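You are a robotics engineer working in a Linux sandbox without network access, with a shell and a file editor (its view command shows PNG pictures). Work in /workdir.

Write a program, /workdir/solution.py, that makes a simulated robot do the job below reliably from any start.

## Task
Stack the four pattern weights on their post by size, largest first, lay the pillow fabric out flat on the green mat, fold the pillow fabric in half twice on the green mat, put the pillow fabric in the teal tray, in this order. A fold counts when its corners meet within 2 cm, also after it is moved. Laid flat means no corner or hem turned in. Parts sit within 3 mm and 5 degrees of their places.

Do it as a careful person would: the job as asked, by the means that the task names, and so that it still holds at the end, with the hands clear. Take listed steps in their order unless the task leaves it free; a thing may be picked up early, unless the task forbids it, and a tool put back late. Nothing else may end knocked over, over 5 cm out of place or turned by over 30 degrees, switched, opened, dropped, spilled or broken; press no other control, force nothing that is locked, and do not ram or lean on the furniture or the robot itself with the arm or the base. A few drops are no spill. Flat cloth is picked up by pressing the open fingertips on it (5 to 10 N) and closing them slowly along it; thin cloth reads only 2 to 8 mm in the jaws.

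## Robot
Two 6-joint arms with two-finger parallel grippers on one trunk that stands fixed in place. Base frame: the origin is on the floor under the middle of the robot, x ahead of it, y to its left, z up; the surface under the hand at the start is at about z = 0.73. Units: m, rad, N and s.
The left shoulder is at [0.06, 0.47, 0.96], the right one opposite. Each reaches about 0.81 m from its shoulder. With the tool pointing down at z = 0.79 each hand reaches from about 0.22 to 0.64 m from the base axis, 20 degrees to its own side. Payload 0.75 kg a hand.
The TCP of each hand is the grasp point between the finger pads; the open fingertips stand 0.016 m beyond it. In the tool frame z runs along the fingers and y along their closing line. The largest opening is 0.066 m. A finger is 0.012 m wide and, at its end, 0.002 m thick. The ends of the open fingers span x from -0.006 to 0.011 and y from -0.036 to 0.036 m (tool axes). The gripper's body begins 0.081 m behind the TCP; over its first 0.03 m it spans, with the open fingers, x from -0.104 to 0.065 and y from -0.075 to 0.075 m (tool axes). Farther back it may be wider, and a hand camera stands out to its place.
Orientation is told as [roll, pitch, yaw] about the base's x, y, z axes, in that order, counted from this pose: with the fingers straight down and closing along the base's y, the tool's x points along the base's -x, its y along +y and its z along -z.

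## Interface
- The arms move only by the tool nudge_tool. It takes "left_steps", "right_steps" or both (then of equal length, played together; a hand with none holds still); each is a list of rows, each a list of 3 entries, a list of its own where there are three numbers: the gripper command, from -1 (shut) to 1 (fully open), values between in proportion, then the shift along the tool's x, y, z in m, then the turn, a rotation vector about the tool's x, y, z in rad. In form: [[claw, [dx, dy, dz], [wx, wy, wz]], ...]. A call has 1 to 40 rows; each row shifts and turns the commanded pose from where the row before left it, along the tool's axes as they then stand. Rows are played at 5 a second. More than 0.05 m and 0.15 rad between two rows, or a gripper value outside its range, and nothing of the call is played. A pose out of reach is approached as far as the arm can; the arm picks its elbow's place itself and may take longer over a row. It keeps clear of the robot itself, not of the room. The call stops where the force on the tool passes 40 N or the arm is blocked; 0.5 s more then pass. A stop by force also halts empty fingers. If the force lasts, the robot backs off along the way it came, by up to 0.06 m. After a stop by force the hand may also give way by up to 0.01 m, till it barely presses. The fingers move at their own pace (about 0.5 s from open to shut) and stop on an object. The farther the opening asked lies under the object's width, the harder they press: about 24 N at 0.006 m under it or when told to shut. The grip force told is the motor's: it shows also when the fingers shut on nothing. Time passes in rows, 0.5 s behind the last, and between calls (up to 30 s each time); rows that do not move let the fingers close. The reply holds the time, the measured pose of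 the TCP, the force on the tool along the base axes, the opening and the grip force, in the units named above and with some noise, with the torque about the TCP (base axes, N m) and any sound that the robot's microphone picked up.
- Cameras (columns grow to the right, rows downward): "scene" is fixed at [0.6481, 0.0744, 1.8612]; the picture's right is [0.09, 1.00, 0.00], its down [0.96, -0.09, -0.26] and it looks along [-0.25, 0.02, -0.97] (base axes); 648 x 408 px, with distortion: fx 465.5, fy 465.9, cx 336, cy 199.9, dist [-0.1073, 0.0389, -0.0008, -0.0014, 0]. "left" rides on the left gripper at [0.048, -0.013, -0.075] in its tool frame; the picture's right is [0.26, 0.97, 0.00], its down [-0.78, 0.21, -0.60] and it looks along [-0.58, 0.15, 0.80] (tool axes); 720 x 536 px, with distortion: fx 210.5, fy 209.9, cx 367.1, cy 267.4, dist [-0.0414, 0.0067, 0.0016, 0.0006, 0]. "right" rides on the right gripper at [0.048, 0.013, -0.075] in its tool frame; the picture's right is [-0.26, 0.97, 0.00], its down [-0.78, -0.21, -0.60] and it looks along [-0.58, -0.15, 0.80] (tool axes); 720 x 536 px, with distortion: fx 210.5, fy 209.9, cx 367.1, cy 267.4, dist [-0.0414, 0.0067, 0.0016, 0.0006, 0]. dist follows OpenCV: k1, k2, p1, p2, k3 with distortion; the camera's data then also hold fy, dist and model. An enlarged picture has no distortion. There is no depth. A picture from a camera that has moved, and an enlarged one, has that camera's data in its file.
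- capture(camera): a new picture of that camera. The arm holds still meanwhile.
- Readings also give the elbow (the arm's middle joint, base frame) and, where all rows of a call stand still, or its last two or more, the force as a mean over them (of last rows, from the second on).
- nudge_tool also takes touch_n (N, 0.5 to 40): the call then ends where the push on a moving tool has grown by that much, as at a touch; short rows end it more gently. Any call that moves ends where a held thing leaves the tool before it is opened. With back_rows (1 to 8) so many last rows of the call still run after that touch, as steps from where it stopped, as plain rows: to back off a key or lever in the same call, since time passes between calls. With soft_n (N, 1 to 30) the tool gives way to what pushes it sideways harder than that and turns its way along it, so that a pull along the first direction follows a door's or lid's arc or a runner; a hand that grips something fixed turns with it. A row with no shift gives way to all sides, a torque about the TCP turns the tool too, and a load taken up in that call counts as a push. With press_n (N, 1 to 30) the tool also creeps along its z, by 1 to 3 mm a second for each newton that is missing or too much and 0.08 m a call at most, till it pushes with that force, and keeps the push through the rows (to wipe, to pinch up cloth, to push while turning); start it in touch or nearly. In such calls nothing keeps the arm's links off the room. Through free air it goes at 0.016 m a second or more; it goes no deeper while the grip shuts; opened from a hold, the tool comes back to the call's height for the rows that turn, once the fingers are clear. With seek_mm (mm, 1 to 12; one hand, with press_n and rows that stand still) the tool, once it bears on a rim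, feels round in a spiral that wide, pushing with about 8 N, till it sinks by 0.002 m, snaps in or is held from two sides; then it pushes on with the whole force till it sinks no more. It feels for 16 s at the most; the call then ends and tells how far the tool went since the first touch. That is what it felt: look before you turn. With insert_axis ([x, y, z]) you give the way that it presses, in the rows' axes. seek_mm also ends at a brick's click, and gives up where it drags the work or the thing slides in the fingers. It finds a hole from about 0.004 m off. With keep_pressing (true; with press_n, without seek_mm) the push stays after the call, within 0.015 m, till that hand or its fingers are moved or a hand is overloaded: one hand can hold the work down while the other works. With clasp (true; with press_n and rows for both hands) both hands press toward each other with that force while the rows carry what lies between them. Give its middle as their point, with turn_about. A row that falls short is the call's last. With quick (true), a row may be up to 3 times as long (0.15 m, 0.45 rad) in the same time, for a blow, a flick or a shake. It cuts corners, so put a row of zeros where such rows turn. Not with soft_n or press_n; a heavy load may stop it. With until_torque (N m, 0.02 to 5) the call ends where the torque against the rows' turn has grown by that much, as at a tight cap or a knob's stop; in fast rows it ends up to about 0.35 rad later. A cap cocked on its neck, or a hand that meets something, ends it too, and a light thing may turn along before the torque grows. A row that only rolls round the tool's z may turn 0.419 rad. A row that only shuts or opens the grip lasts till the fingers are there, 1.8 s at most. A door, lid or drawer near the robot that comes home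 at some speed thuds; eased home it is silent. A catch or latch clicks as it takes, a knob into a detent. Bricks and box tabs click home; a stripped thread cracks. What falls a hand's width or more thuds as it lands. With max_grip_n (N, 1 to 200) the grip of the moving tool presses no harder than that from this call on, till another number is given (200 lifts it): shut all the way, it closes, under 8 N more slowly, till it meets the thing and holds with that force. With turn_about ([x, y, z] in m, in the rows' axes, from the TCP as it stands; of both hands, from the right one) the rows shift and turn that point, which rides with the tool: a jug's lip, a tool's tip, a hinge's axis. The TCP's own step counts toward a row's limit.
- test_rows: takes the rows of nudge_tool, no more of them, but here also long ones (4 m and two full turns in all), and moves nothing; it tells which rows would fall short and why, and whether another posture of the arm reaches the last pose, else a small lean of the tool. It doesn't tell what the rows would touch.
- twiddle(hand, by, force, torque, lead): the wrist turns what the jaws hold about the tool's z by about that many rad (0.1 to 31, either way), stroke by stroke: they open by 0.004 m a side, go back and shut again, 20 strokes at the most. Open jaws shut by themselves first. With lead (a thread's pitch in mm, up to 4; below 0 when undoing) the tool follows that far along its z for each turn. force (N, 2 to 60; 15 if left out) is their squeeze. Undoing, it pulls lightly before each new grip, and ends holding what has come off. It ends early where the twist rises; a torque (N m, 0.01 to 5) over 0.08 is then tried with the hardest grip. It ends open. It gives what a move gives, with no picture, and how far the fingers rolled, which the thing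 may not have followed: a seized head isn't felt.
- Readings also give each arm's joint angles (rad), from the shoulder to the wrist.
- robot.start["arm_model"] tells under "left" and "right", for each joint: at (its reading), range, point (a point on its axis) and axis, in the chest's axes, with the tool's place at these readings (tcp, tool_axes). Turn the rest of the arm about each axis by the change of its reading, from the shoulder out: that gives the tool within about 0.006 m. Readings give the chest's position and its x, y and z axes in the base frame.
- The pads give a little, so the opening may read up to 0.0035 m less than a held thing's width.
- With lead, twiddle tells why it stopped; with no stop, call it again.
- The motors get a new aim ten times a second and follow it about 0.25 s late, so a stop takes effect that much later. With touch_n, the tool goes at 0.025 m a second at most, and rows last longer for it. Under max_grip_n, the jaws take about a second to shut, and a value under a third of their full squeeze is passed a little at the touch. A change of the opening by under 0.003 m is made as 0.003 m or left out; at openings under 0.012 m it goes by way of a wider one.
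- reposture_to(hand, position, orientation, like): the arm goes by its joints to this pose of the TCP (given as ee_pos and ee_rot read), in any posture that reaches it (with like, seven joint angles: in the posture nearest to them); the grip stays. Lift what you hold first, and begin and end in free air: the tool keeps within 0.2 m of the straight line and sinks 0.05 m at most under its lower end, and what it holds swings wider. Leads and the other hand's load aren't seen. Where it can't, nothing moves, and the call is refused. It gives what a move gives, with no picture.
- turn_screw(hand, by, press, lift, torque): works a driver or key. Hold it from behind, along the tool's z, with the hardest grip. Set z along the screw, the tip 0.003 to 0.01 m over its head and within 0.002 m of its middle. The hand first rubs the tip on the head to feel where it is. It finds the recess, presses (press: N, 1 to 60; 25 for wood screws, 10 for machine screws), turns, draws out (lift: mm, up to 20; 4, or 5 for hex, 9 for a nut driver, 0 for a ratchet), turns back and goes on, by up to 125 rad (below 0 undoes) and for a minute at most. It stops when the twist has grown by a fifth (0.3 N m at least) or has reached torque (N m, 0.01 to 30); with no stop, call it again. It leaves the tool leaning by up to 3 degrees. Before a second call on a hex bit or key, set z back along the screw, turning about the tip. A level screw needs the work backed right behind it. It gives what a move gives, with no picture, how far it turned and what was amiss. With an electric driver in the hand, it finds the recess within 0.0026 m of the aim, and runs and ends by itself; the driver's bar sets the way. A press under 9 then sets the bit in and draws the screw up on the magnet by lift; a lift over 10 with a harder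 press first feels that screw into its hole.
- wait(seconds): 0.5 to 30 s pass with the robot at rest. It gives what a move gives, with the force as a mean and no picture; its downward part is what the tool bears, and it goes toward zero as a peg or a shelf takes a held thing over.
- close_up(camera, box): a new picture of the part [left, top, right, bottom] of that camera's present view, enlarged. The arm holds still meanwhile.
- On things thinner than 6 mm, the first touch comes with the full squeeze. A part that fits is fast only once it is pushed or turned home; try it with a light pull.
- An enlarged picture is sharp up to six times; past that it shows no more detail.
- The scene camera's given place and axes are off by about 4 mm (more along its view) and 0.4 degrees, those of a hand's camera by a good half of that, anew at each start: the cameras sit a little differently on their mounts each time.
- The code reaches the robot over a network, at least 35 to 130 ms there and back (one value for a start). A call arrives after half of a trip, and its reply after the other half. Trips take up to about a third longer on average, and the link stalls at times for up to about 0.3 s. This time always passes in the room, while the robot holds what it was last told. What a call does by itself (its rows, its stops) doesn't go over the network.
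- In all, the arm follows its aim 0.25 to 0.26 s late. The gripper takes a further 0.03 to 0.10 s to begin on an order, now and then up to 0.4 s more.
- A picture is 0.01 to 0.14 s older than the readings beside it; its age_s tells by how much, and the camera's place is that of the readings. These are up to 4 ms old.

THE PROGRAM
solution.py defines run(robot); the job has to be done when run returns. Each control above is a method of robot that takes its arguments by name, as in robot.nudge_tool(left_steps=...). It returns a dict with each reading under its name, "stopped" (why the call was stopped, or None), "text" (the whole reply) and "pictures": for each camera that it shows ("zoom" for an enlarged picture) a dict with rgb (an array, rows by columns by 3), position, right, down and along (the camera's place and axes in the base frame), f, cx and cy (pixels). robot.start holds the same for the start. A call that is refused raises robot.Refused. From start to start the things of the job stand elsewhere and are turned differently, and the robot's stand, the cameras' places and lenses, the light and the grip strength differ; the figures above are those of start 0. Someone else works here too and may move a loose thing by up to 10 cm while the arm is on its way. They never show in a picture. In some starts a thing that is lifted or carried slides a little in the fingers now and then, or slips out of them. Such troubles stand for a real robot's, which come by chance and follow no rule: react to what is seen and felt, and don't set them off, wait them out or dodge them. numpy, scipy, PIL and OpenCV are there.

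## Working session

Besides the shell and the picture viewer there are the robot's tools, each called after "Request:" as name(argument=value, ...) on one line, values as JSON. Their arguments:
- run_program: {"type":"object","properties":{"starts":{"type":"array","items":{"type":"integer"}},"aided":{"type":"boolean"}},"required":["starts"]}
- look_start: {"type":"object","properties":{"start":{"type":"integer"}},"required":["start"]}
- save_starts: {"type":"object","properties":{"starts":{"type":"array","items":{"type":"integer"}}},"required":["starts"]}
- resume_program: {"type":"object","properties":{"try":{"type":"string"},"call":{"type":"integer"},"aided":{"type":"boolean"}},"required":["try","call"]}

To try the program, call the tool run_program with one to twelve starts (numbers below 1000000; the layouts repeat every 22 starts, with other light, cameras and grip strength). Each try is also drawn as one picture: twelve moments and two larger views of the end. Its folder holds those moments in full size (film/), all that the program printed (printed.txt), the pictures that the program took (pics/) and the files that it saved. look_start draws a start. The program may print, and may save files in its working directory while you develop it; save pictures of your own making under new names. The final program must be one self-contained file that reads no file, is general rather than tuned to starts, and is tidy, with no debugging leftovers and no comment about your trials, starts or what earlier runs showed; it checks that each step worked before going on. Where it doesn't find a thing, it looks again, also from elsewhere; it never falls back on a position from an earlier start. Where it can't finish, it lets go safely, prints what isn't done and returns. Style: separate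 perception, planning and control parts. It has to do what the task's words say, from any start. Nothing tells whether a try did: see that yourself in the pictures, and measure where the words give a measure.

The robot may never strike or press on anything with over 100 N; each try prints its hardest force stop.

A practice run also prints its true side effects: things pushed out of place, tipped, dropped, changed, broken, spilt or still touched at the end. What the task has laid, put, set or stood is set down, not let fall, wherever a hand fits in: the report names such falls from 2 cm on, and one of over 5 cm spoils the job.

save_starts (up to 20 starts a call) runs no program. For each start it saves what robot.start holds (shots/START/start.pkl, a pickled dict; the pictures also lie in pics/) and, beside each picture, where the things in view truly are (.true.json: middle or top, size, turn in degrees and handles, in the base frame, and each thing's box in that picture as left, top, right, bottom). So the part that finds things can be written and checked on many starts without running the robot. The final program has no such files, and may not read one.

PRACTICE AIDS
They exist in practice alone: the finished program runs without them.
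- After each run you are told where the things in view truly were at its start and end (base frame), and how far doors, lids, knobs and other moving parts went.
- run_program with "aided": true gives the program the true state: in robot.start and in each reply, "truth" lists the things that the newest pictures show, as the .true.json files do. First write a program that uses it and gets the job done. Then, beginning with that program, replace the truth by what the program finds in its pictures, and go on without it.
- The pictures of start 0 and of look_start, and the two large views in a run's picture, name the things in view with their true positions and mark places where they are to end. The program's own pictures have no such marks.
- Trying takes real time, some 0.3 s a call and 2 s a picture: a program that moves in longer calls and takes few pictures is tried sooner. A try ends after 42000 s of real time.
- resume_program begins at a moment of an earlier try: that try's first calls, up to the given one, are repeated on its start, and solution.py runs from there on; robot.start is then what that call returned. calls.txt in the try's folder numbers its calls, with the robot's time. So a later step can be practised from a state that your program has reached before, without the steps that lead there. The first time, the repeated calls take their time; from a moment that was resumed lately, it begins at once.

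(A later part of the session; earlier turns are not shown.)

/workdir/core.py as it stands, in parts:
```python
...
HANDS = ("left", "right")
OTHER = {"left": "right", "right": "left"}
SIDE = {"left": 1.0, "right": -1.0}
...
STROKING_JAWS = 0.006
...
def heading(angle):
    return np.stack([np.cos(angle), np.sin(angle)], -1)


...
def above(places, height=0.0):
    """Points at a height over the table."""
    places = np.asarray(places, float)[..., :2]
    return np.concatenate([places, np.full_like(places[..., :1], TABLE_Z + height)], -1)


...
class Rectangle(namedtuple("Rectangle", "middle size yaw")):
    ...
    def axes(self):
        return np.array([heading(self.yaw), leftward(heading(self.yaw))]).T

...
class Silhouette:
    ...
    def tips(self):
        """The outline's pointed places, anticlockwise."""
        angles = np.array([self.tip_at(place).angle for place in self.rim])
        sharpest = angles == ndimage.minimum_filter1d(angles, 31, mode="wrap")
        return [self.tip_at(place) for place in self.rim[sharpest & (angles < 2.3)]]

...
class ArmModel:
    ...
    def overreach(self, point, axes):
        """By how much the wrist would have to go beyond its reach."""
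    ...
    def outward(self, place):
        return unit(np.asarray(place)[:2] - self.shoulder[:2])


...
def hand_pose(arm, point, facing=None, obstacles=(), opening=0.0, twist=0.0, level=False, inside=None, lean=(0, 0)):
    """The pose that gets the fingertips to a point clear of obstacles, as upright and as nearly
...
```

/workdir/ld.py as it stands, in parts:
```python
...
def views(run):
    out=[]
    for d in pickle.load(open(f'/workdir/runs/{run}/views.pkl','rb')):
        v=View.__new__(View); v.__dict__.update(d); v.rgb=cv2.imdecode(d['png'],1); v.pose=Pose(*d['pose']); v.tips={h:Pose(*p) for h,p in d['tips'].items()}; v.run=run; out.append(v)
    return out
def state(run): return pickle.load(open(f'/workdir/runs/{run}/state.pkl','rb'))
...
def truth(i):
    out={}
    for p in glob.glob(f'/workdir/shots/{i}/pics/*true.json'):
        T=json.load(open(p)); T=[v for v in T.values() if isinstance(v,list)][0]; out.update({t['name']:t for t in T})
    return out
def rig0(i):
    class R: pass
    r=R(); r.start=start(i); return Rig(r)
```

```bash
cd /workdir; cat src/50_rig.py; cat src/30_arm.py | sed -n 1,137p
```

```text
# ========================================================================= control

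class Rig:
    """The robot, moved by true fingertip poses and seen through calibrated cameras."""

    ROWS_A_SECOND = 5
    ROWS_A_CALL = 40
    # Friction leaves each joint about this far behind its command (rad), and weight this far beyond.
    LAG = np.array([0.003, 0.010, 0.008, 0.002, 0.003, 0.004])
    DROOP = np.array([0.0, 0.010, 0.008, 0.0, 0.0, 0.0])

    def __init__(self, robot):
        self.robot = robot
        self.reading = start = robot.start
        chest = Pose(np.array(start["chest position"]), np.array(start["chest axes"]).T)
        self.arms = {hand: ArmModel(start["arm_model"][hand], chest) for hand in HANDS}
        self.gains = {name: colour_gains(View(start["pictures"][name])) for name in ("scene", *HANDS)}
        self.cameras = {name: View(start["pictures"][name], gains) for name, gains in self.gains.items()}
        self.scene = self.cameras["scene"]
        self.command = {hand: self.read_pose(hand) for hand in HANDS}
        self.aim = {hand: self.angles(hand) for hand in HANDS}
        self.lead = {hand: np.zeros(6) for hand in HANDS}
        self.jaws = {hand: FULL_OPENING for hand in HANDS}
        self.adrift = set(HANDS)
        for hand, arm in self.arms.items():
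            tool, camera = self.read_pose(hand), self.cameras[hand].pose
            arm.mount = Pose((camera.point - tool.point) @ tool.axes - FINGERTIP, tool.axes.T @ camera.axes)

    # ---- readings

    def read_pose(self, hand):
        axes = Rotation.from_euler("xyz", self.reading[hand + "_ee_rot"]).as_matrix() @ TOOL_DOWN
        return Pose(np.array(self.reading[hand + "_ee_pos"]), axes)

    def angles(self, hand):
        """The joint angles, refined by the pose reading, which has more digits."""
        arm = self.arms[hand]
        told = np.array(self.reading[hand + "_joint angles"])[arm.JOINTS]
        refined, miss = arm.solve(self.read_pose(hand), told, arm.read_pose, ease=0.0, bent=False)
        return refined if miss < 3e-4 else told

    def tip(self, hand):
        return self.arms[hand].tip_pose(self.angles(hand))

    def goal(self, hand):
        """The fingertip pose last asked for."""
        return self.arms[hand].tip_pose(self.aim[hand])

    def miss(self, hand):
        return np.clip(self.goal(hand).point - self.tip(hand).point, -0.006, 0.006)

    def opening(self, hand):
        return self.reading[hand + "_opening"]

    def holds(self, hand):
        return self.jaws[hand] < self.opening(hand) - 0.0012

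    def push(self, hand):
        """How hard the hand bears down."""
        return self.reading[hand + "_wrist_force"][2]

    # ---- cameras

    def view(self, camera, around):
        """A camera's whole picture, or an enlarged one of the part around some points."""
        if around is None:
            picture = self.robot.capture(camera=camera)["pictures"][camera]
        else:
            picture = self.robot.close_up(camera=camera, box=self.cameras[camera].box_around(around))["pictures"]["zoom"]
        view = View(picture, self.gains[camera])
        view.pose = self.cameras[camera].pose
        return view

    def hand_view(self, hand, around=None):
        self.cameras[hand].pose = self.arms[hand].camera_pose(self.angles(hand))
        return self.view(hand, around)

    def scene_view(self, around=None):
        return self.view("scene", around)

    # ---- motion

    def move(self, paths, speed=0.2, jaws=None, rest=0, **options):
        """Lead the fingertips of one or both hands through poses, in step; False if stopped on the way."""
        arms = [self.arms[hand] for hand in paths]
        rows = [np.array([self.aim[hand] for hand in paths])]
        for goals in zip(*([path] if isinstance(path, Pose) else path for path in paths.values())):
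            rows.extend(plan_leg(arms, rows[-1], goals, speed / self.ROWS_A_SECOND))
        return self.follow(dict(zip(paths, np.swapaxes(rows[1:] + rows[-1:] * rest, 0, 1))), jaws, **options)

    def steer(self, hand, pose, speed=0.06):
        """Move to a pose, aiming past it by as much as the hand has missed its last goal."""
        return self.move({hand: Pose(pose.point + self.miss(hand), pose.axes)}, speed)

    def set_jaws(self, jaws, rows=1, rest=0, **options):
        """Open or shut the jaws, evenly over some rows, with the arms still."""
        return self.play({hand: [self.command[hand]] * (rows + rest) for hand in jaws}, jaws, rows, **options)

    def follow(self, tracks, jaws=None, **options):
        """Play joint tracks, commanding each joint ahead of its aim by what friction holds it back."""
        for hand in sorted(self.adrift.intersection(tracks)):
            if self.goal(hand).point[2] > TABLE_Z + 0.025:
                self.anchor(hand, self.aim[hand])
        commands = {hand: [] for hand in tracks}
        for hand, track in tracks.items():
            for angles in track:
                self.lead[hand] = np.clip(self.lead[hand] + 3 * (angles - self.aim[hand]), -self.LAG, self.LAG)
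                self.aim[hand] = angles
                commands[hand].append(self.arms[hand].read_pose(angles + self.lead[hand] - self.DROOP))
        return self.play(commands, jaws or {}, **options)

    def swing(self, hand, pose):
        """Go to a pose in free air by the joints: rows cannot lead the wrist through its straight posture."""
        if not self.anchor(hand, self.arms[hand].solve(pose, self.aim[hand] * [1, 1, 1, 0, 1, 0], bent=False)[0]):
            raise Mishap("an arm cannot take its posture")

    def anchor(self, hand, angles):
        """Set an arm's command outright. Rows are relative to it, and it is unknown at first and after a stop."""
        pose = self.arms[hand].read_pose(angles - self.DROOP)
        orientation = Rotation.from_matrix(pose.axes @ TOOL_DOWN).as_euler("xyz")
        try:
            self.reading = self.robot.reposture_to(hand=hand, position=pose.point.tolist(),
                                                   orientation=orientation.tolist(),
                                                   like=np.insert(angles, 2, 0.0).tolist())
        except self.robot.Refused:
            log('NOTE REFUSED', traceback.format_exc()[-200:].strip().splitlines()[-1])  #dev
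            return False
        self.command[hand], self.aim[hand] = pose, angles
        self.adrift.discard(hand)
        return True

    def play(self, commands, jaws, jaw_rows=None, **options):
        """Go through commanded TCP poses; False if stopped by force or by the end of the reach.

        Soft things that settle in the jaws also end a call, so the rest is then played on."""
        total = len(next(iter(commands.values())))
        widths = {hand: np.interp(np.arange(total) + 1, [0, jaw_rows or total],
                                  [self.jaws[hand], jaws.get(hand, self.jaws[hand])]) for hand in commands}
        self.jaws.update(jaws)
        done = 0
        while done < total:
            rows, origins = self.rows_for(commands, widths, done)
            self.reading = self.robot.nudge_tool(**rows, **options)
            if not self.reading["stopped"] and "out of reach" not in self.reading["text"]:
                done = origins[-1] + 1
                continue
            log('STOP', self.reading["stopped"])  #dev
            self.adrift.update(HANDS)
            settled = re.search(r"row (\d+).*left the tool", self.reading["text"])
            for hand in commands if settled else HANDS:
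                self.command[hand] = self.arms[hand].read_pose(self.angles(hand) - self.DROOP)
            if not settled:
                for hand in HANDS:
                    self.aim[hand], self.lead[hand] = self.angles(hand), np.zeros(6)
                return False
            done = origins[min(int(settled[1]), len(origins)) - 1]
        return True

    def rows_for(self, commands, widths, first):
        """The rows of one call, from a given pose on, and the pose that each row leads toward."""
        rows, origins = {hand + "_steps": [] for hand in commands}, []
        for index in range(first, len(next(iter(commands.values())))):
            legs = {hand: (self.command[hand], poses[index]) for hand, poses in commands.items()}
            parts = 1 + int(max(max(length(end.point - begin.point) / 0.0495,
                                    length(turn_vector(begin.axes.T @ end.axes)) / 0.149)
                                for begin, end in legs.values()))
            if len(origins) + parts > self.ROWS_A_CALL:
                break
            origins += [index] * parts
            for (hand, leg), part in product(legs.items(), range(1, parts + 1)):
                last, pose = self.command[hand], blend(*leg, part / parts)
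                rows[hand + "_steps"].append([float(np.clip(2 * widths[hand][index] / FULL_OPENING - 1, -1, 1)),
                                              ((pose.point - last.point) @ last.axes).round(7).tolist(),
                                              turn_vector(last.axes.T @ pose.axes).round(7).tolist()])
                self.command[hand] = pose
        return rows, origins


# ======================================================================== planning

class ArmModel:
    """One arm's kinematics, both as its motors read and as it truly stands."""

    JOINTS = [0, 1, 3, 4, 5, 6]
    LEAST_ELBOW_BEND = 0.45
    LEAST_WRIST_BEND = 0.1
    STIFFNESS = np.array([400.0, 400.0, 400.0, 100.0, 100.0, 10.0])  # N m / rad
    # Expected size of each error: joint zeros, sag per lever, base shift and turn, camera shift and turn.
    ERROR_SIZES = np.repeat([0.015, 0.05, 0.02, 0.01, 0.015, 0.002, 0.003], [3, 3, 6, 3, 3, 3, 3])

    def __init__(self, told, chest):
        self.zero = np.array(told["at"])[self.JOINTS]
        self.limits = np.array(told["range"])[self.JOINTS].T + [[0.025], [-0.025]]
        self.limits[0, 2] = self.LEAST_ELBOW_BEND
        self.pivots = chest.point + np.array(told["point"])[self.JOINTS] @ chest.axes.T
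        self.spindles = unit(np.array(told["axis"])[self.JOINTS] @ chest.axes.T)
        self.tool = Pose(chest.point + chest.axes @ told["tcp"],
                         turn(turn_vector(chest.axes @ np.array(told["tool_axes"]).T)))
        self.shoulder = self.pivots[1]
        self.hand_length = length(self.tool.point - self.pivots[4]) + FINGERTIP[2]
        self.errors = np.zeros(len(self.ERROR_SIZES))
        self.mount = None

    def chain(self, angles):
        """The TCP as the motors read it, with each joint's pivot and axis."""
        axes, shift, pivots, spindles = np.eye(3), np.zeros(3), [], []
        for pivot, spindle, angle in zip(self.pivots, self.spindles, angles - self.zero):
            pivots.append(axes @ pivot + shift)
            spindles.append(axes @ spindle)
            axes = axes @ turn(spindle * angle)
            shift = pivots[-1] - axes @ pivot
        return Pose(axes @ self.tool.point + shift, axes @ self.tool.axes), np.array(pivots), np.array(spindles)

    def read_pose(self, angles):
        return self.chain(angles)[0]

    def tip_pose(self, angles, errors=None):
        """The true pose of the point between the fingertips."""
        errors = self.errors if errors is None else errors
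        tool, pivots, spindles = self.chain(angles)
        arms = (tool.point + pivots[4]) / 2 - pivots
        levers = spindles[:, 1] * arms[:, 0] - spindles[:, 0] * arms[:, 1]
        tool = self.read_pose(angles + errors[:6] + errors[6:12] * levers)
        base = turn(errors[15:18])
        tip = tool.point + tool.axes @ FINGERTIP
        return Pose(self.shoulder + errors[12:15] + base @ (tip - self.shoulder), base @ tool.axes)

    def camera_pose(self, angles, errors=None):
        errors = self.errors if errors is None else errors
        tip = self.tip_pose(angles, errors)
        return Pose(tip.point + tip.axes @ (self.mount.point + errors[18:21]),
                    tip.axes @ turn(errors[21:]) @ self.mount.axes)

    def calibrate(self, postures, cameras):
        """Fit the errors to the true poses of the hand's camera in some postures."""
        def misfit(scaled):
            parts = [scaled]
            for posture, seen in zip(postures, cameras):
                model = self.camera_pose(posture, scaled * self.ERROR_SIZES)
                miss = np.r_[(model.point - seen.point) / 3e-4, turn_vector(model.axes @ seen.axes.T) / 1e-3]
                parts.append(miss / (1 + miss @ miss / 25) ** 0.25)
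            return np.concatenate(parts)

        fit = least_squares(misfit, self.errors / self.ERROR_SIZES, method="lm", ftol=1e-4)
        self.errors = fit.x * self.ERROR_SIZES

    def solve(self, goal, seed, forward=None, ease=0.004, bent=True):
        """Joint angles near the seed that bring the fingertips to a pose, and how far they miss it.

        Where the wrist gets straight, a little of the hand's lean is traded for a quiet forearm (ease)
        and for a wrist that stays bent to the seed's side (bent)."""
        forward = forward or self.tip_pose
        angles, limits = np.array(seed, float), self.limits.copy()
        if bent:
            limits[int(seed[4] < 0), 4] = np.copysign(self.LEAST_WRIST_BEND, seed[4])
        weights = np.repeat([1.0, 0.1], 3)
        roll = ease * np.eye(6)[3]
        for _ in range(40):
            pose = forward(angles)
            miss = weights * np.r_[goal.point - pose.point, turn_vector(goal.axes @ pose.axes.T)]
            _, pivots, spindles = self.chain(angles)
            slopes = np.vstack([weights[:, None] * np.c_[np.cross(spindles, pose.point - pivots), spindles].T, roll])
            for _ in range(2):
                step = np.linalg.solve(slopes.T @ slopes + 1e-5 * np.eye(6), slopes.T @ np.r_[miss, -roll @ angles])
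                slopes[:, np.where(step > 0, angles >= limits[1], angles <= limits[0])] = 0
            moved = np.clip(angles + step * min(1, 0.4 / max(np.abs(step).max(), 1e-9)), *limits)
            if np.abs(moved - angles).max() < 1e-4:
                break
            angles = moved
        return angles, float(length(miss))

    def pressing(self, pose, seed, push):
        """The pose to aim at, so that the soft joints press the fingertips straight down where they stand."""
        angles = self.solve(pose, seed)[0]
        _, pivots, spindles = self.chain(angles)
        return self.tip_pose(angles - push * np.cross(spindles, pose.point - pivots)[:, 2] / self.STIFFNESS)

    def overreach(self, point, axes):
        """By how much the wrist would have to go beyond its reach."""
        lowest = self.limits[1, 1] - 0.025
        stretched = [(lowest, bend) for bend in np.linspace(1.7, 0.7, 6)] + [(lowest - k / 6, 0.7) for k in range(1, 8)]
        tips = [self.tip_pose(np.array([bearing(self.outward(point)), lift, bend, 0, 0.5, 0])) for lift, bend in stretched]
        farthest = np.array([tip.point - self.hand_length * tip.axes[:, 2] for tip in tips]) - self.shoulder
        wrist = point - self.hand_length * axes[..., 2] - self.shoulder
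        return length(wrist[..., :2]) - np.interp(wrist[..., 2], farthest[:, 2], length(farthest[:, :2]))

    def within(self, place, radius):
        """A place, drawn in toward the shoulder if it lies farther out than a radius."""
        return self.shoulder[:2] + self.outward(place) * min(radius, length(place[:2] - self.shoulder[:2]))

    def outward(self, place):
        return unit(np.asarray(place)[:2] - self.shoulder[:2])


def plan_leg(arms, angles, goals, stride):
    """Rows of joint angles that lead arms straight to their goals, in step.

    The rows lie closer together where the big joints would turn too fast to keep up with each other."""
    legs = [(arm.tip_pose(start), goal) for arm, start, goal in zip(arms, angles, goals)]
    count = max(max(length(end.point - begin.point) / stride, length(turn_vector(begin.axes.T @ end.axes)) / 0.125, 1)
                for begin, end in legs)
    rows = [angles]
    for share in np.linspace(0, 1, int(count + 1.95))[1:]:
        rows.append([arm.solve(blend(*leg, share), seed)[0] for arm, leg, seed in zip(arms, legs, rows[-1])])
    clock = np.r_[0, np.cumsum(np.maximum(np.abs(np.diff(rows, axis=0))[..., :3].max((1, 2)) / 0.14, 1))]
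    return interp1d(clock, rows, axis=0)(np.linspace(0, clock[-1], int(clock[-1] + 1.8))[1:])


def hand_axes(facing, lean=0.0, toward=None):
    """Tool axes for a hand that points down, its camera looking along `facing` and its jaws across
    that; the fingers then lean by an angle toward `toward` (by default, the way that it faces)."""
    toward = facing if toward is None else toward
    return turn(-lean * np.r_[leftward(unit(toward)), 0]) @ turn(bearing(facing) * UP) @ TOOL_DOWN
```

```bash
cd /workdir; cat src/35_reach.py; cat ld.py | head -60; grep -h "NOTE near\|PINCHED" runs/150_start54/log.txt runs/150_start56/log.txt runs/152_start78/log.txt | head -40 | tr '\n' ' '
```

```text
def hand_shape(opening):
    """Points on the outside of a hand, from the point between its fingertips, in tool axes."""
    halves = [(0.005 + 0.38 * back, opening / 2 + 0.002 + 0.42 * back, back) for back in np.linspace(0, 0.063, 8)]
    halves += [(0.022, 0.076, 0.09), (0.022, 0.05, 0.09), (0.0, 0.076, 0.09), (0.035, 0.035, 0.19)]
    points = [(a * x, b * y, -back) for x, y, back in halves for a, b in product((-1, 1), repeat=2)]
    camera_and_mount = [(0.04, 0.089), (0.06, 0.089), (-0.075, 0.122), (-0.105, 0.11), (-0.118, 0.135)]
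    return np.array(points + [(x, y, -back) for x, back in camera_and_mount for y in (-0.024, 0, 0.024)])


def clearance(obstacles, points, inside=None):
    """How far points lie from the nearest obstacle; the one given as `inside` is hollow."""
    least = np.full(points.shape[:-1], 1.0)
    for obstacle in obstacles:
        aside = obstacle.outline.depth(points) * (1 if obstacle is inside else -1)
        least = np.minimum(least, np.maximum(aside, points[..., 2] - TABLE_Z - obstacle.height))
    return least


def hand_pose(arm, point, facing=None, obstacles=(), opening=0.0, twist=0.0, level=False, inside=None, lean=(0, 0)):
    """The pose that gets the fingertips to a point clear of obstacles, as upright and as nearly
    facing a given way as can be; also what that costs, which is over 10 if it cannot be done.

    twist: how far the hand may be turned from that way.  level: both fingertips at one height.
    lean: the way that the fingers had best point, as long as their angle from upright."""
    outward = arm.outward(point)
    wanted = bearing(outward if facing is None else facing)
    leans = np.arange(-0.6, 1.5, 0.06)
    turns, ahead, aside = (part.ravel() for part in np.meshgrid(
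        np.linspace(-twist, twist, 1 + 2 * int(twist / 0.1)), leans, [0.0] if level else np.linspace(-0.48, 0.48, 9)))
    toward = heading(wanted + turns) if level else outward[None]
    toward = toward * np.where(toward @ outward < 0, -1, 1)[:, None]
    tilts = ahead[:, None] * toward[:, ::-1] * [1, -1] + aside[:, None] * toward
    axes = (Rotation.from_rotvec(np.c_[tilts, np.zeros(len(tilts))])
            * Rotation.from_rotvec((wanted + turns)[:, None] * UP)).as_matrix() @ TOOL_DOWN
    shape = hand_shape(opening)
    body = point + shape @ axes.transpose(0, 2, 1)
    over_table = (body[..., 2] - TABLE_Z)[:, shape[:, 2] < -0.05].min(1)
    gap = np.minimum(clearance(obstacles, body, inside).min(1), over_table)
    short = arm.overreach(point, axes)
    cost = (turns ** 2 + length(tilts + leftward(lean)) ** 2 + 6000 * np.maximum(0.018 - gap, 0) ** 2
            + 10 * (gap < 0) + (short > 0) * (20 + 1000 * short))
    best = np.argmin(cost)
    return Pose(np.asarray(point, float), axes[best]), cost[best]


def reaching(arm, point, facing=None):
    """An easy pose in free air."""
    return hand_pose(arm, point, facing)[0]


def side_pose(arm, point, back=0.0, aside=0.0, lean=1.4):
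    """A nearly level hand in line with its arm, some way back from a point and swung aside about the shoulder."""
    outward = heading(bearing(arm.outward(point)) + aside)
    place = arm.shoulder[:2] + (length(point[:2] - arm.shoulder[:2]) - back) * outward
    return Pose(np.r_[place, point[2]], hand_axes(outward, lean))


def facing_of(pose):
    """The way that a hand would face if it were stood upright."""
    return unit(leftward(-pose.axes[:2, 1]) - pose.axes[:2, 0])


def shifted(pose, shift):
    return Pose(pose.point + np.r_[shift, 0], pose.axes)


def raised(pose, height):
    return Pose(pose.point + height * UP, pose.axes)


import os; os.environ['OMP_NUM_THREADS']='1'
import pickle, glob, json, sys, time
from core import *
from PIL import Image
np.set_printoptions(precision=4,suppress=True,linewidth=220)
def views(run):
    out=[]
    for d in pickle.load(open(f'/workdir/runs/{run}/views.pkl','rb')):
        v=View.__new__(View); v.__dict__.update(d); v.rgb=cv2.imdecode(d['png'],1); v.pose=Pose(*d['pose']); v.tips={h:Pose(*p) for h,p in d['tips'].items()}; v.run=run; out.append(v)
    return out
def state(run): return pickle.load(open(f'/workdir/runs/{run}/state.pkl','rb'))
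def runs(pat): return sorted([os.path.basename(r) for r in glob.glob('/workdir/runs/'+pat) if os.path.exists(r+'/views.pkl')],key=lambda r:(r.split('_')[0],int(r.split('start')[1].split('_')[0])))
def start(i): return pickle.load(open(f'/workdir/shots/{i}/start.pkl','rb'))
def sheet(ims,cols,w=None,out='/workdir/tmp/a.png',labels=None):
    ims=[np.uint8(i*255) if i.dtype==bool else i for i in ims]
    ims=[np.ascontiguousarray(np.dstack([i]*3) if i.ndim==2 else i) for i in ims]
    if w: ims=[cv2.resize(i,(w,int(i.shape[0]*w/i.shape[1])),interpolation=cv2.INTER_AREA if w<i.shape[1] else cv2.INTER_CUBIC) for i in ims]
    H=max(i.shape[0] for i in ims); W=max(i.shape[1] for i in ims); M=np.zeros((H*((len(ims)+cols-1)//cols),W*cols,3),np.uint8)
    for k,i in enumerate(ims):
        i=i.copy()
        if labels:
            for c,t in (((0,0,0),3),((255,255,0),1)): cv2.putText(i,str(labels[k]),(3,14),0,0.45,c,t,cv2.LINE_AA)
        M[H*(k//cols):H*(k//cols)+i.shape[0],W*(k%cols):W*(k%cols)+i.shape[1]]=i
    Image.fromarray(M).save(out)
def truth(i):
    out={}
    for p in glob.glob(f'/workdir/shots/{i}/pics/*true.json'):
        T=json.load(open(p)); T=[v for v in T.values() if isinstance(v,list)][0]; out.update({t['name']:t for t in T})
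    return out
def rig0(i):
    class R: pass
    r=R(); r.start=start(i); return Rig(r)
[44 52s 119r] PINCHED left 0.0023 [61 79s 240r] PINCHED right 0.0018 [79 111s 389r] PINCHED left 0.0023 [116 169s 597r] PINCHED right 0.0022 [125 180s 652r] PINCHED left 0.0024 [174 253s 899r] PINCHED left 0.0019 [175 253s 900r] PINCHED right 0.002 [197 295s 1025r] NOTE near [-8,1,-4] [202 302s 1059r] PINCHED left 0.0034 [203 302s 1060r] PINCHED right 0.0025 [279 417s 1415r] PINCHED left 0.0086 [294 439s 1491r] PINCHED left 0.0034 [318 476s 1637r] PINCHED left 0.0024 [344 507s 1756r] PINCHED right 0.0014 [387 575s 1979r] PINCHED left 0.0017 [44 45s 98r] PINCHED left 0.0022 [79 88s 297r] PINCHED right 0.0022 [95 117s 441r] PINCHED left 0.0024 [131 173s 631r] PINCHED right 0.0031 [139 183s 677r] PINCHED left 0.0023 [177 244s 909r] PINCHED left 0.002 [178 244s 911r] PINCHED right 0.002 [198 282s 1035r] NOTE near [11,-6,-3] [203 290s 1074r] PINCHED left 0.0023 [204 290s 1075r] PINCHED right 0.0025 [280 400s 1424r] PINCHED left 0.0042 [137 150s 190r] PINCHED left 0.002 [154 172s 253r] PINCHED right 0.0014 [170 201s 347r] PINCHED left 0.0024 [207 258s 480r] PINCHED right 0.0095 [215 267s 509r] PINCHED left 0.0024 [263 342s 681r] PINCHED left 0.002 [264 342s 682r] PINCHED right 0.002 [286 382s 773r] NOTE near [-12,4,-4] [291 390s 803r] PINCHED left 0.0024 [292 390s 804r] PINCHED right 0.0027 [380 518s 1077r] PINCHED left 0.0058 [430 588s 1204r] PINCHED left 0.0034 
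```

```bash
cd /workdir; python3 - <<'E'
from ld import *
for r,n in (('154_start98',259),('150_start54',203),('150_start56',204),('152_start78',292)):
    V=views(r); v=[v for v in V if v.n>=n and v.hand=='right'][0]; off=state(r)['keep']['off']
    m=[t for k,t in v.truth.items() if 'mat' in k][0]; print(r,v.n,m['centre'],m['yaw'],m['size'],off, v.tips['right'].point, v.tips['left'].point)
E
sed -n '/^\[254 /,/^\[290 /p' runs/154_start98/log.txt | grep -v ">>" | cut -c1-170 | head -30;  python3 tmp/hv.py 154 3 98:256-262
```

```text
[254 325s 621r] NOTE near [-9,4,-3]
[256 328s 623r]    left [0.3055 0.0747 0.7336] err [ 1.3 -2.8  4.7] [-0.6 -0.2  0.2] F [-1.2, 1.6, 12.2] o 0.054 q [0.93 0.58 1.91 0.38 0.36 2.1 ]
[256 328s 623r]    right [ 0.2887 -0.05    0.7331] err [-0.8  2.   4.9] [ 0.3 -0.5  0.6] F [-2.0, -2.3, 7.3] o 0.054 q [ 0.99  0.65  1.81  0.54  0.38 -1.03]
[257 330s 630r] STOP stopped in row 6 (right hand): the force on the tool passed its limit at 42 N (the readings are from after the stop); the commanded pose is now the m
[258 331s 637r] PINCHED left 0.0046
[259 331s 638r] PINCHED right 0.0027
[261 333s 646r]    left [0.3278 0.0724 0.734 ] err [-5.6 -5.7  2.8] [-0.7 -0.3 -0.4] F [-2.1, 1.1, 7.7] o 0.0047 q [0.88 0.61 1.85 0.39 0.4  2.05]
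[261 333s 646r]    right [ 0.314  -0.0522  0.7342] err [-8.3  2.1  3.4] [0.2 0.  0.7] F [-1.9, -2.4, 6.8] o 0.0027 q [ 0.93  0.68  1.75  0.55  0.43 -1.08]
[267 340s 661r]    left [0.2989 0.0766 0.7345] err [ 2.1 -2.4  5.5] [-0.4  0.1  0.4] F [-2.5, 4.6, 13.9] o 0.0536 q [0.94 0.57 1.93 0.38 0.36 2.11]
[267 340s 661r]    right [ 0.2848 -0.0525  0.7313] err [-0.4  1.3  3. ] [ 0.2 -0.2  0. ] F [-3.8, -7.2, 13.6] o 0.054 q [ 0.99  0.65  1.82  0.55  0.37 -1.02]
[268 341s 663r]    right [ 0.2851 -0.0522  0.7313] err [-0.1  1.6  6.2] [ 0.3  0.  -0.2] F [-7.8, -13.9, 21.8] o 0.0536 q [ 0.99  0.65  1.82  0.55  0.37 -1.02]
[268 341s 663r] NOTE ease right 21.8
[270 344s 671r] STOP stopped in row 7 (right hand): the force on the tool passed its limit at 40 N (the readings are from after the stop); the commanded pose is now the m
[271 345s 677r] PINCHED left 0.0042
[272 345s 678r] PINCHED right 0.0011
[274 347s 683r]    left [0.3245 0.0743 0.7338] err [-4.1 -1.3  2.6] [-0.3 -0.2 -0.3] F [-2.7, 2.6, 7.5] o 0.0042 q [0.89 0.6  1.86 0.38 0.4  2.07]
[274 347s 683r]    right [ 0.3115 -0.0497  0.7332] err [1.9 1.5 2.4] [ 0.2 -0.2 -0.8] F [-2.9, -5.5, 7.6] o 0.0013 q [ 0.95  0.68  1.75  0.53  0.41 -1.02]
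[280 353s 701r]    left [0.2926 0.0785 0.7326] err [-0.1 -1.3  3.5] [-0.4 -0.1  0.1] F [-1.2, 2.6, 9.4] o 0.0545 q [0.95 0.56 1.95 0.39 0.34 2.11]
[280 353s 701r]    right [ 0.2821 -0.0504  0.7316] err [2.2 2.2 3.3] [ 0.4 -0.1 -0. ] F [-2.5, -6.6, 14.1] o 0.0534 q [ 1.    0.65  1.82  0.55  0.36 -1.02]
[281 354s 705r]    left [0.2929 0.0774 0.7324] err [ 0.1 -2.4  5.2] [-0.5 -0.1 -0.3] F [-4.7, 5.3, 15.2] o 0.0543 q [0.95 0.57 1.95 0.39 0.34 2.09]
[281 354s 705r]    right [ 0.2826 -0.0502  0.7316] err [2.7 2.5 6.1] [ 0.5  0.1 -0.3] F [-6.9, -15.3, 22.6] o 0.0526 q [ 1.    0.65  1.82  0.56  0.37 -1.02]
[281 354s 705r] NOTE ease right 22.6
[283 357s 719r] STOP stopped in row 8 (right hand): the force on the tool passed its limit at 43 N (the readings are from after the stop); the commanded pose is now the m
[284 359s 728r] PINCHED left 0.0044
[285 359s 729r] PINCHED right 0.0097
[287 361s 735r]    left [0.3229 0.0716 0.7339] err [-2.3 -0.4  2.7] [-0.3 -0.1 -0.1] F [-2.8, 2.5, 7.3] o 0.0046 q [0.9  0.61 1.85 0.37 0.4  2.08]
[287 361s 735r]    right [ 0.2743 -0.0465  0.7325] err [-39.   12.8   1.6] [-0.6  1.8  4.2] F [-19.1, -17.3, 23.2] o 0.0087 q [ 1.    0.66  1.79  0.58  0.44 -1.1 ]
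[288 362s 739r] STOP stopped in row 1 (right hand): the force on the tool passed its limit at 50 N (the readings are from after the stop); the commanded pose is now the m
[294 369s 756r]    left [0.3006 0.0762 0.7353] err [ 2.7 -4.1  6.2] [-0.7  0.   0.8] F [-1.7, 2.0, 12.5] o 0.054 q [0.93 0.57 1.93 0.38 0.36 2.11]
[294 369s 756r]    right [ 0.2868 -0.0508  0.7316] err [3.1 1.9 3.3] [ 0.5 -0.4 -0.1] F [0.0, -1.7, 9.0] o 0.0538 q [ 0.99  0.65  1.82  0.55  0.37 -1.03]Traceback (most recent call last):
  File "<stdin>", line 4, in <module>
KeyError: 'centre'
```

View /workdir/tmp/a.png

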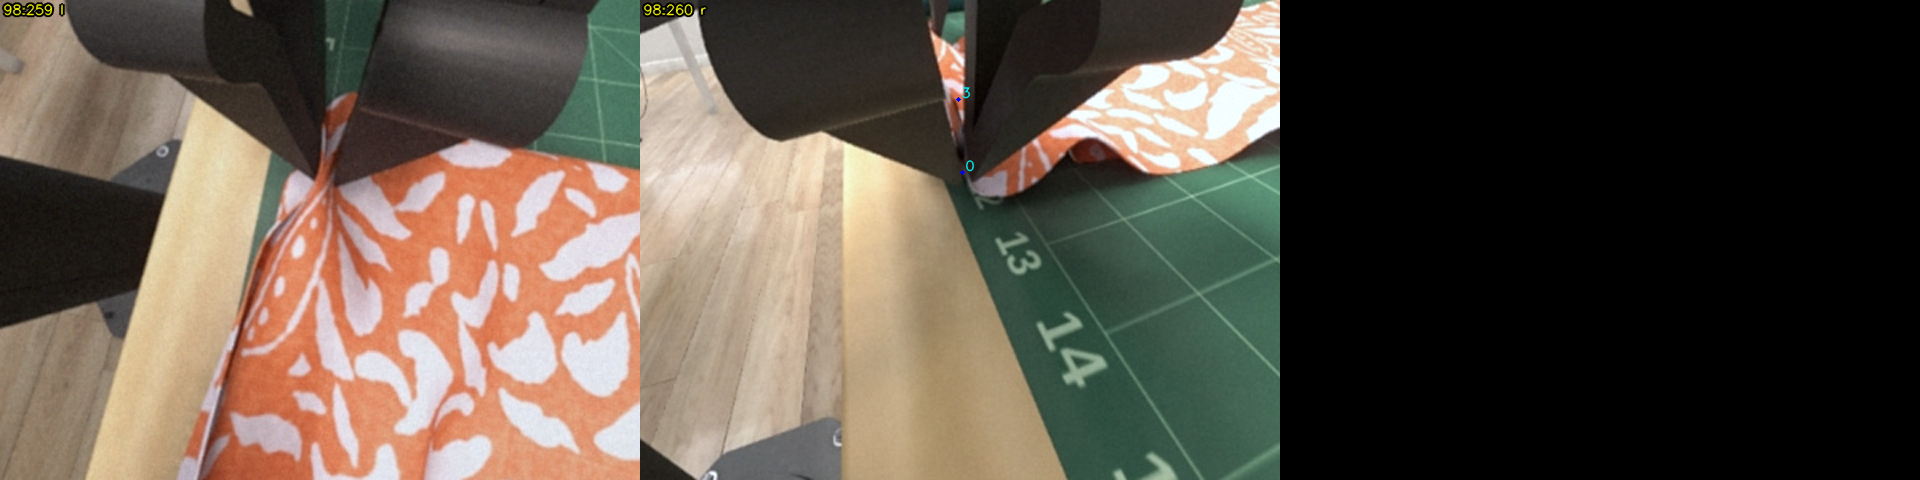

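```bash
cd /workdir; python3 - <<'E'
from ld import *
rig=rig0(98%22)
for hand in HANDS:
  arm=rig.arms[hand]
  for x in (0.587,0.60,0.62,0.635,0.652):
    for y in (0.0,0.025):
      place=np.array([x,y]); side=OTHER[hand]
      facing=heading(SIDE[side]*1.59/2-0.75*SIDE[hand])
      p,c=hand_pose(arm,above(place,0.002),facing,(),STROKING_JAWS,lean=0.3*arm.outward(place))
      print(hand,x,y,round(c,2),round(np.arccos(-p.axes[2,2]),2),round(arm.overreach(*p),3))
E
grep -h -B8 "NOTE near" runs/154_start9[1-9]/log.txt runs/154_start1*/log.txt | grep seen | cut -c1-140
```

```text
left 0.587 0.0 0.18 0.72 -0.004
left 0.587 0.025 0.09 0.6 -0.007
left 0.6 0.0 0.72 0.85 -0.002
left 0.6 0.025 0.13 0.66 -0.004
left 0.62 0.0 31.43 0.9 0.01
left 0.62 0.025 0.33 0.78 -0.0
left 0.635 0.0 43.05 0.9 0.021
left 0.635 0.025 27.62 0.9 0.006
left 0.652 0.0 56.36 0.9 0.034
left 0.652 0.025 41.21 0.9 0.019
right 0.587 0.0 0.18 0.72 -0.004
right 0.587 0.025 23.16 0.9 0.002
right 0.6 0.0 0.72 0.85 -0.002
right 0.6 0.025 32.75 0.9 0.011
right 0.62 0.0 31.53 0.9 0.01
right 0.62 0.025 47.71 0.9 0.026
right 0.635 0.0 43.15 0.9 0.021
right 0.635 0.025 59.08 0.9 0.037
right 0.652 0.0 56.46 0.9 0.034
right 0.652 0.025 72.12 0.9 0.05
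[248 316s 639r]    seen 0.0704 Rectangle(middle=array([0.4939, 0.0231]), size=array([0.4419, 0.1739]), yaw=np.float64(0.024239657397629486))
[243 305s 623r]    seen 0.0701 Rectangle(middle=array([ 0.4927, -0.0075]), size=array([0.4381, 0.174 ]), yaw=np.float64(0.005377516250628746
[540 730s 1630r]    seen 0.069 Rectangle(middle=array([ 0.4915, -0.0031]), size=array([0.4431, 0.1683]), yaw=np.float64(0.003645440490276493
[925 1309s 3016r]    seen 0.0687 Rectangle(middle=array([ 0.4945, -0.0027]), size=array([0.4446, 0.1686]), yaw=np.float64(-0.002714693257172
[388 586s 1439r]    seen 0.0681 Rectangle(middle=array([0.4886, 0.0148]), size=array([0.4438, 0.1675]), yaw=np.float64(-0.020495687749249817
[1248 1909s 4370r]    seen 0.0684 Rectangle(middle=array([0.4941, 0.0137]), size=array([0.4436, 0.1658]), yaw=np.float64(-0.0175909779483003
[262 337s 694r]    seen 0.0707 Rectangle(middle=array([ 0.4932, -0.0018]), size=array([0.4458, 0.1763]), yaw=np.float64(0.001760369766339742
[260 367s 718r]    seen 0.0705 Rectangle(middle=array([0.4916, 0.0001]), size=array([0.4439, 0.174 ]), yaw=np.float64(5.7891292357077816e-08
[306 385s 756r]    seen 0.0692 Rectangle(middle=array([0.4917, 0.0029]), size=array([0.4355, 0.1741]), yaw=np.float64(0.012575565261246455))
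[981 1331s 2965r]    seen 0.0691 Rectangle(middle=array([0.4992, 0.0022]), size=array([0.4399, 0.1689]), yaw=np.float64(0.000379634978781002
[253 318s 618r]    seen 0.0713 Rectangle(middle=array([0.4949, 0.0081]), size=array([0.4498, 0.177 ]), yaw=np.float64(-0.02079382863328419))
[885 1222s 3027r]    seen 0.0684 Rectangle(middle=array([0.4937, 0.0055]), size=array([0.4463, 0.1705]), yaw=np.float64(-0.01818552866166058
[265 336s 680r]    seen 0.0705 Rectangle(middle=array([ 0.4956, -0.0024]), size=array([0.4388, 0.1716]), yaw=np.float64(0.01431129402557051)
[231 301s 605r]    seen 0.0705 Rectangle(middle=array([ 0.4872, -0.0038]), size=array([0.4487, 0.1722]), yaw=np.float64(-0.00501939286452684
[496 717s 1729r]    seen 0.0686 Rectangle(middle=array([ 0.4942, -0.0019]), size=array([0.4359, 0.1719]), yaw=np.float64(-0.0215155452886956
[1172 1645s 4126r]    seen 0.0692 Rectangle(middle=array([ 0.4922, -0.0076]), size=array([0.4423, 0.1709]), yaw=np.float64(0.004989999784441
[232 297s 578r]    seen 0.0705 Rectangle(middle=array([ 0.4884, -0.0036]), size=array([0.4452, 0.1758]), yaw=np.float64(0.026427040597776865
[527 762s 1649r]    seen 0.0692 Rectangle(middle=array([ 0.4916, -0.003 ]), size=array([0.4435, 0.1698]), yaw=np.float64(-0.0039589221184572
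```

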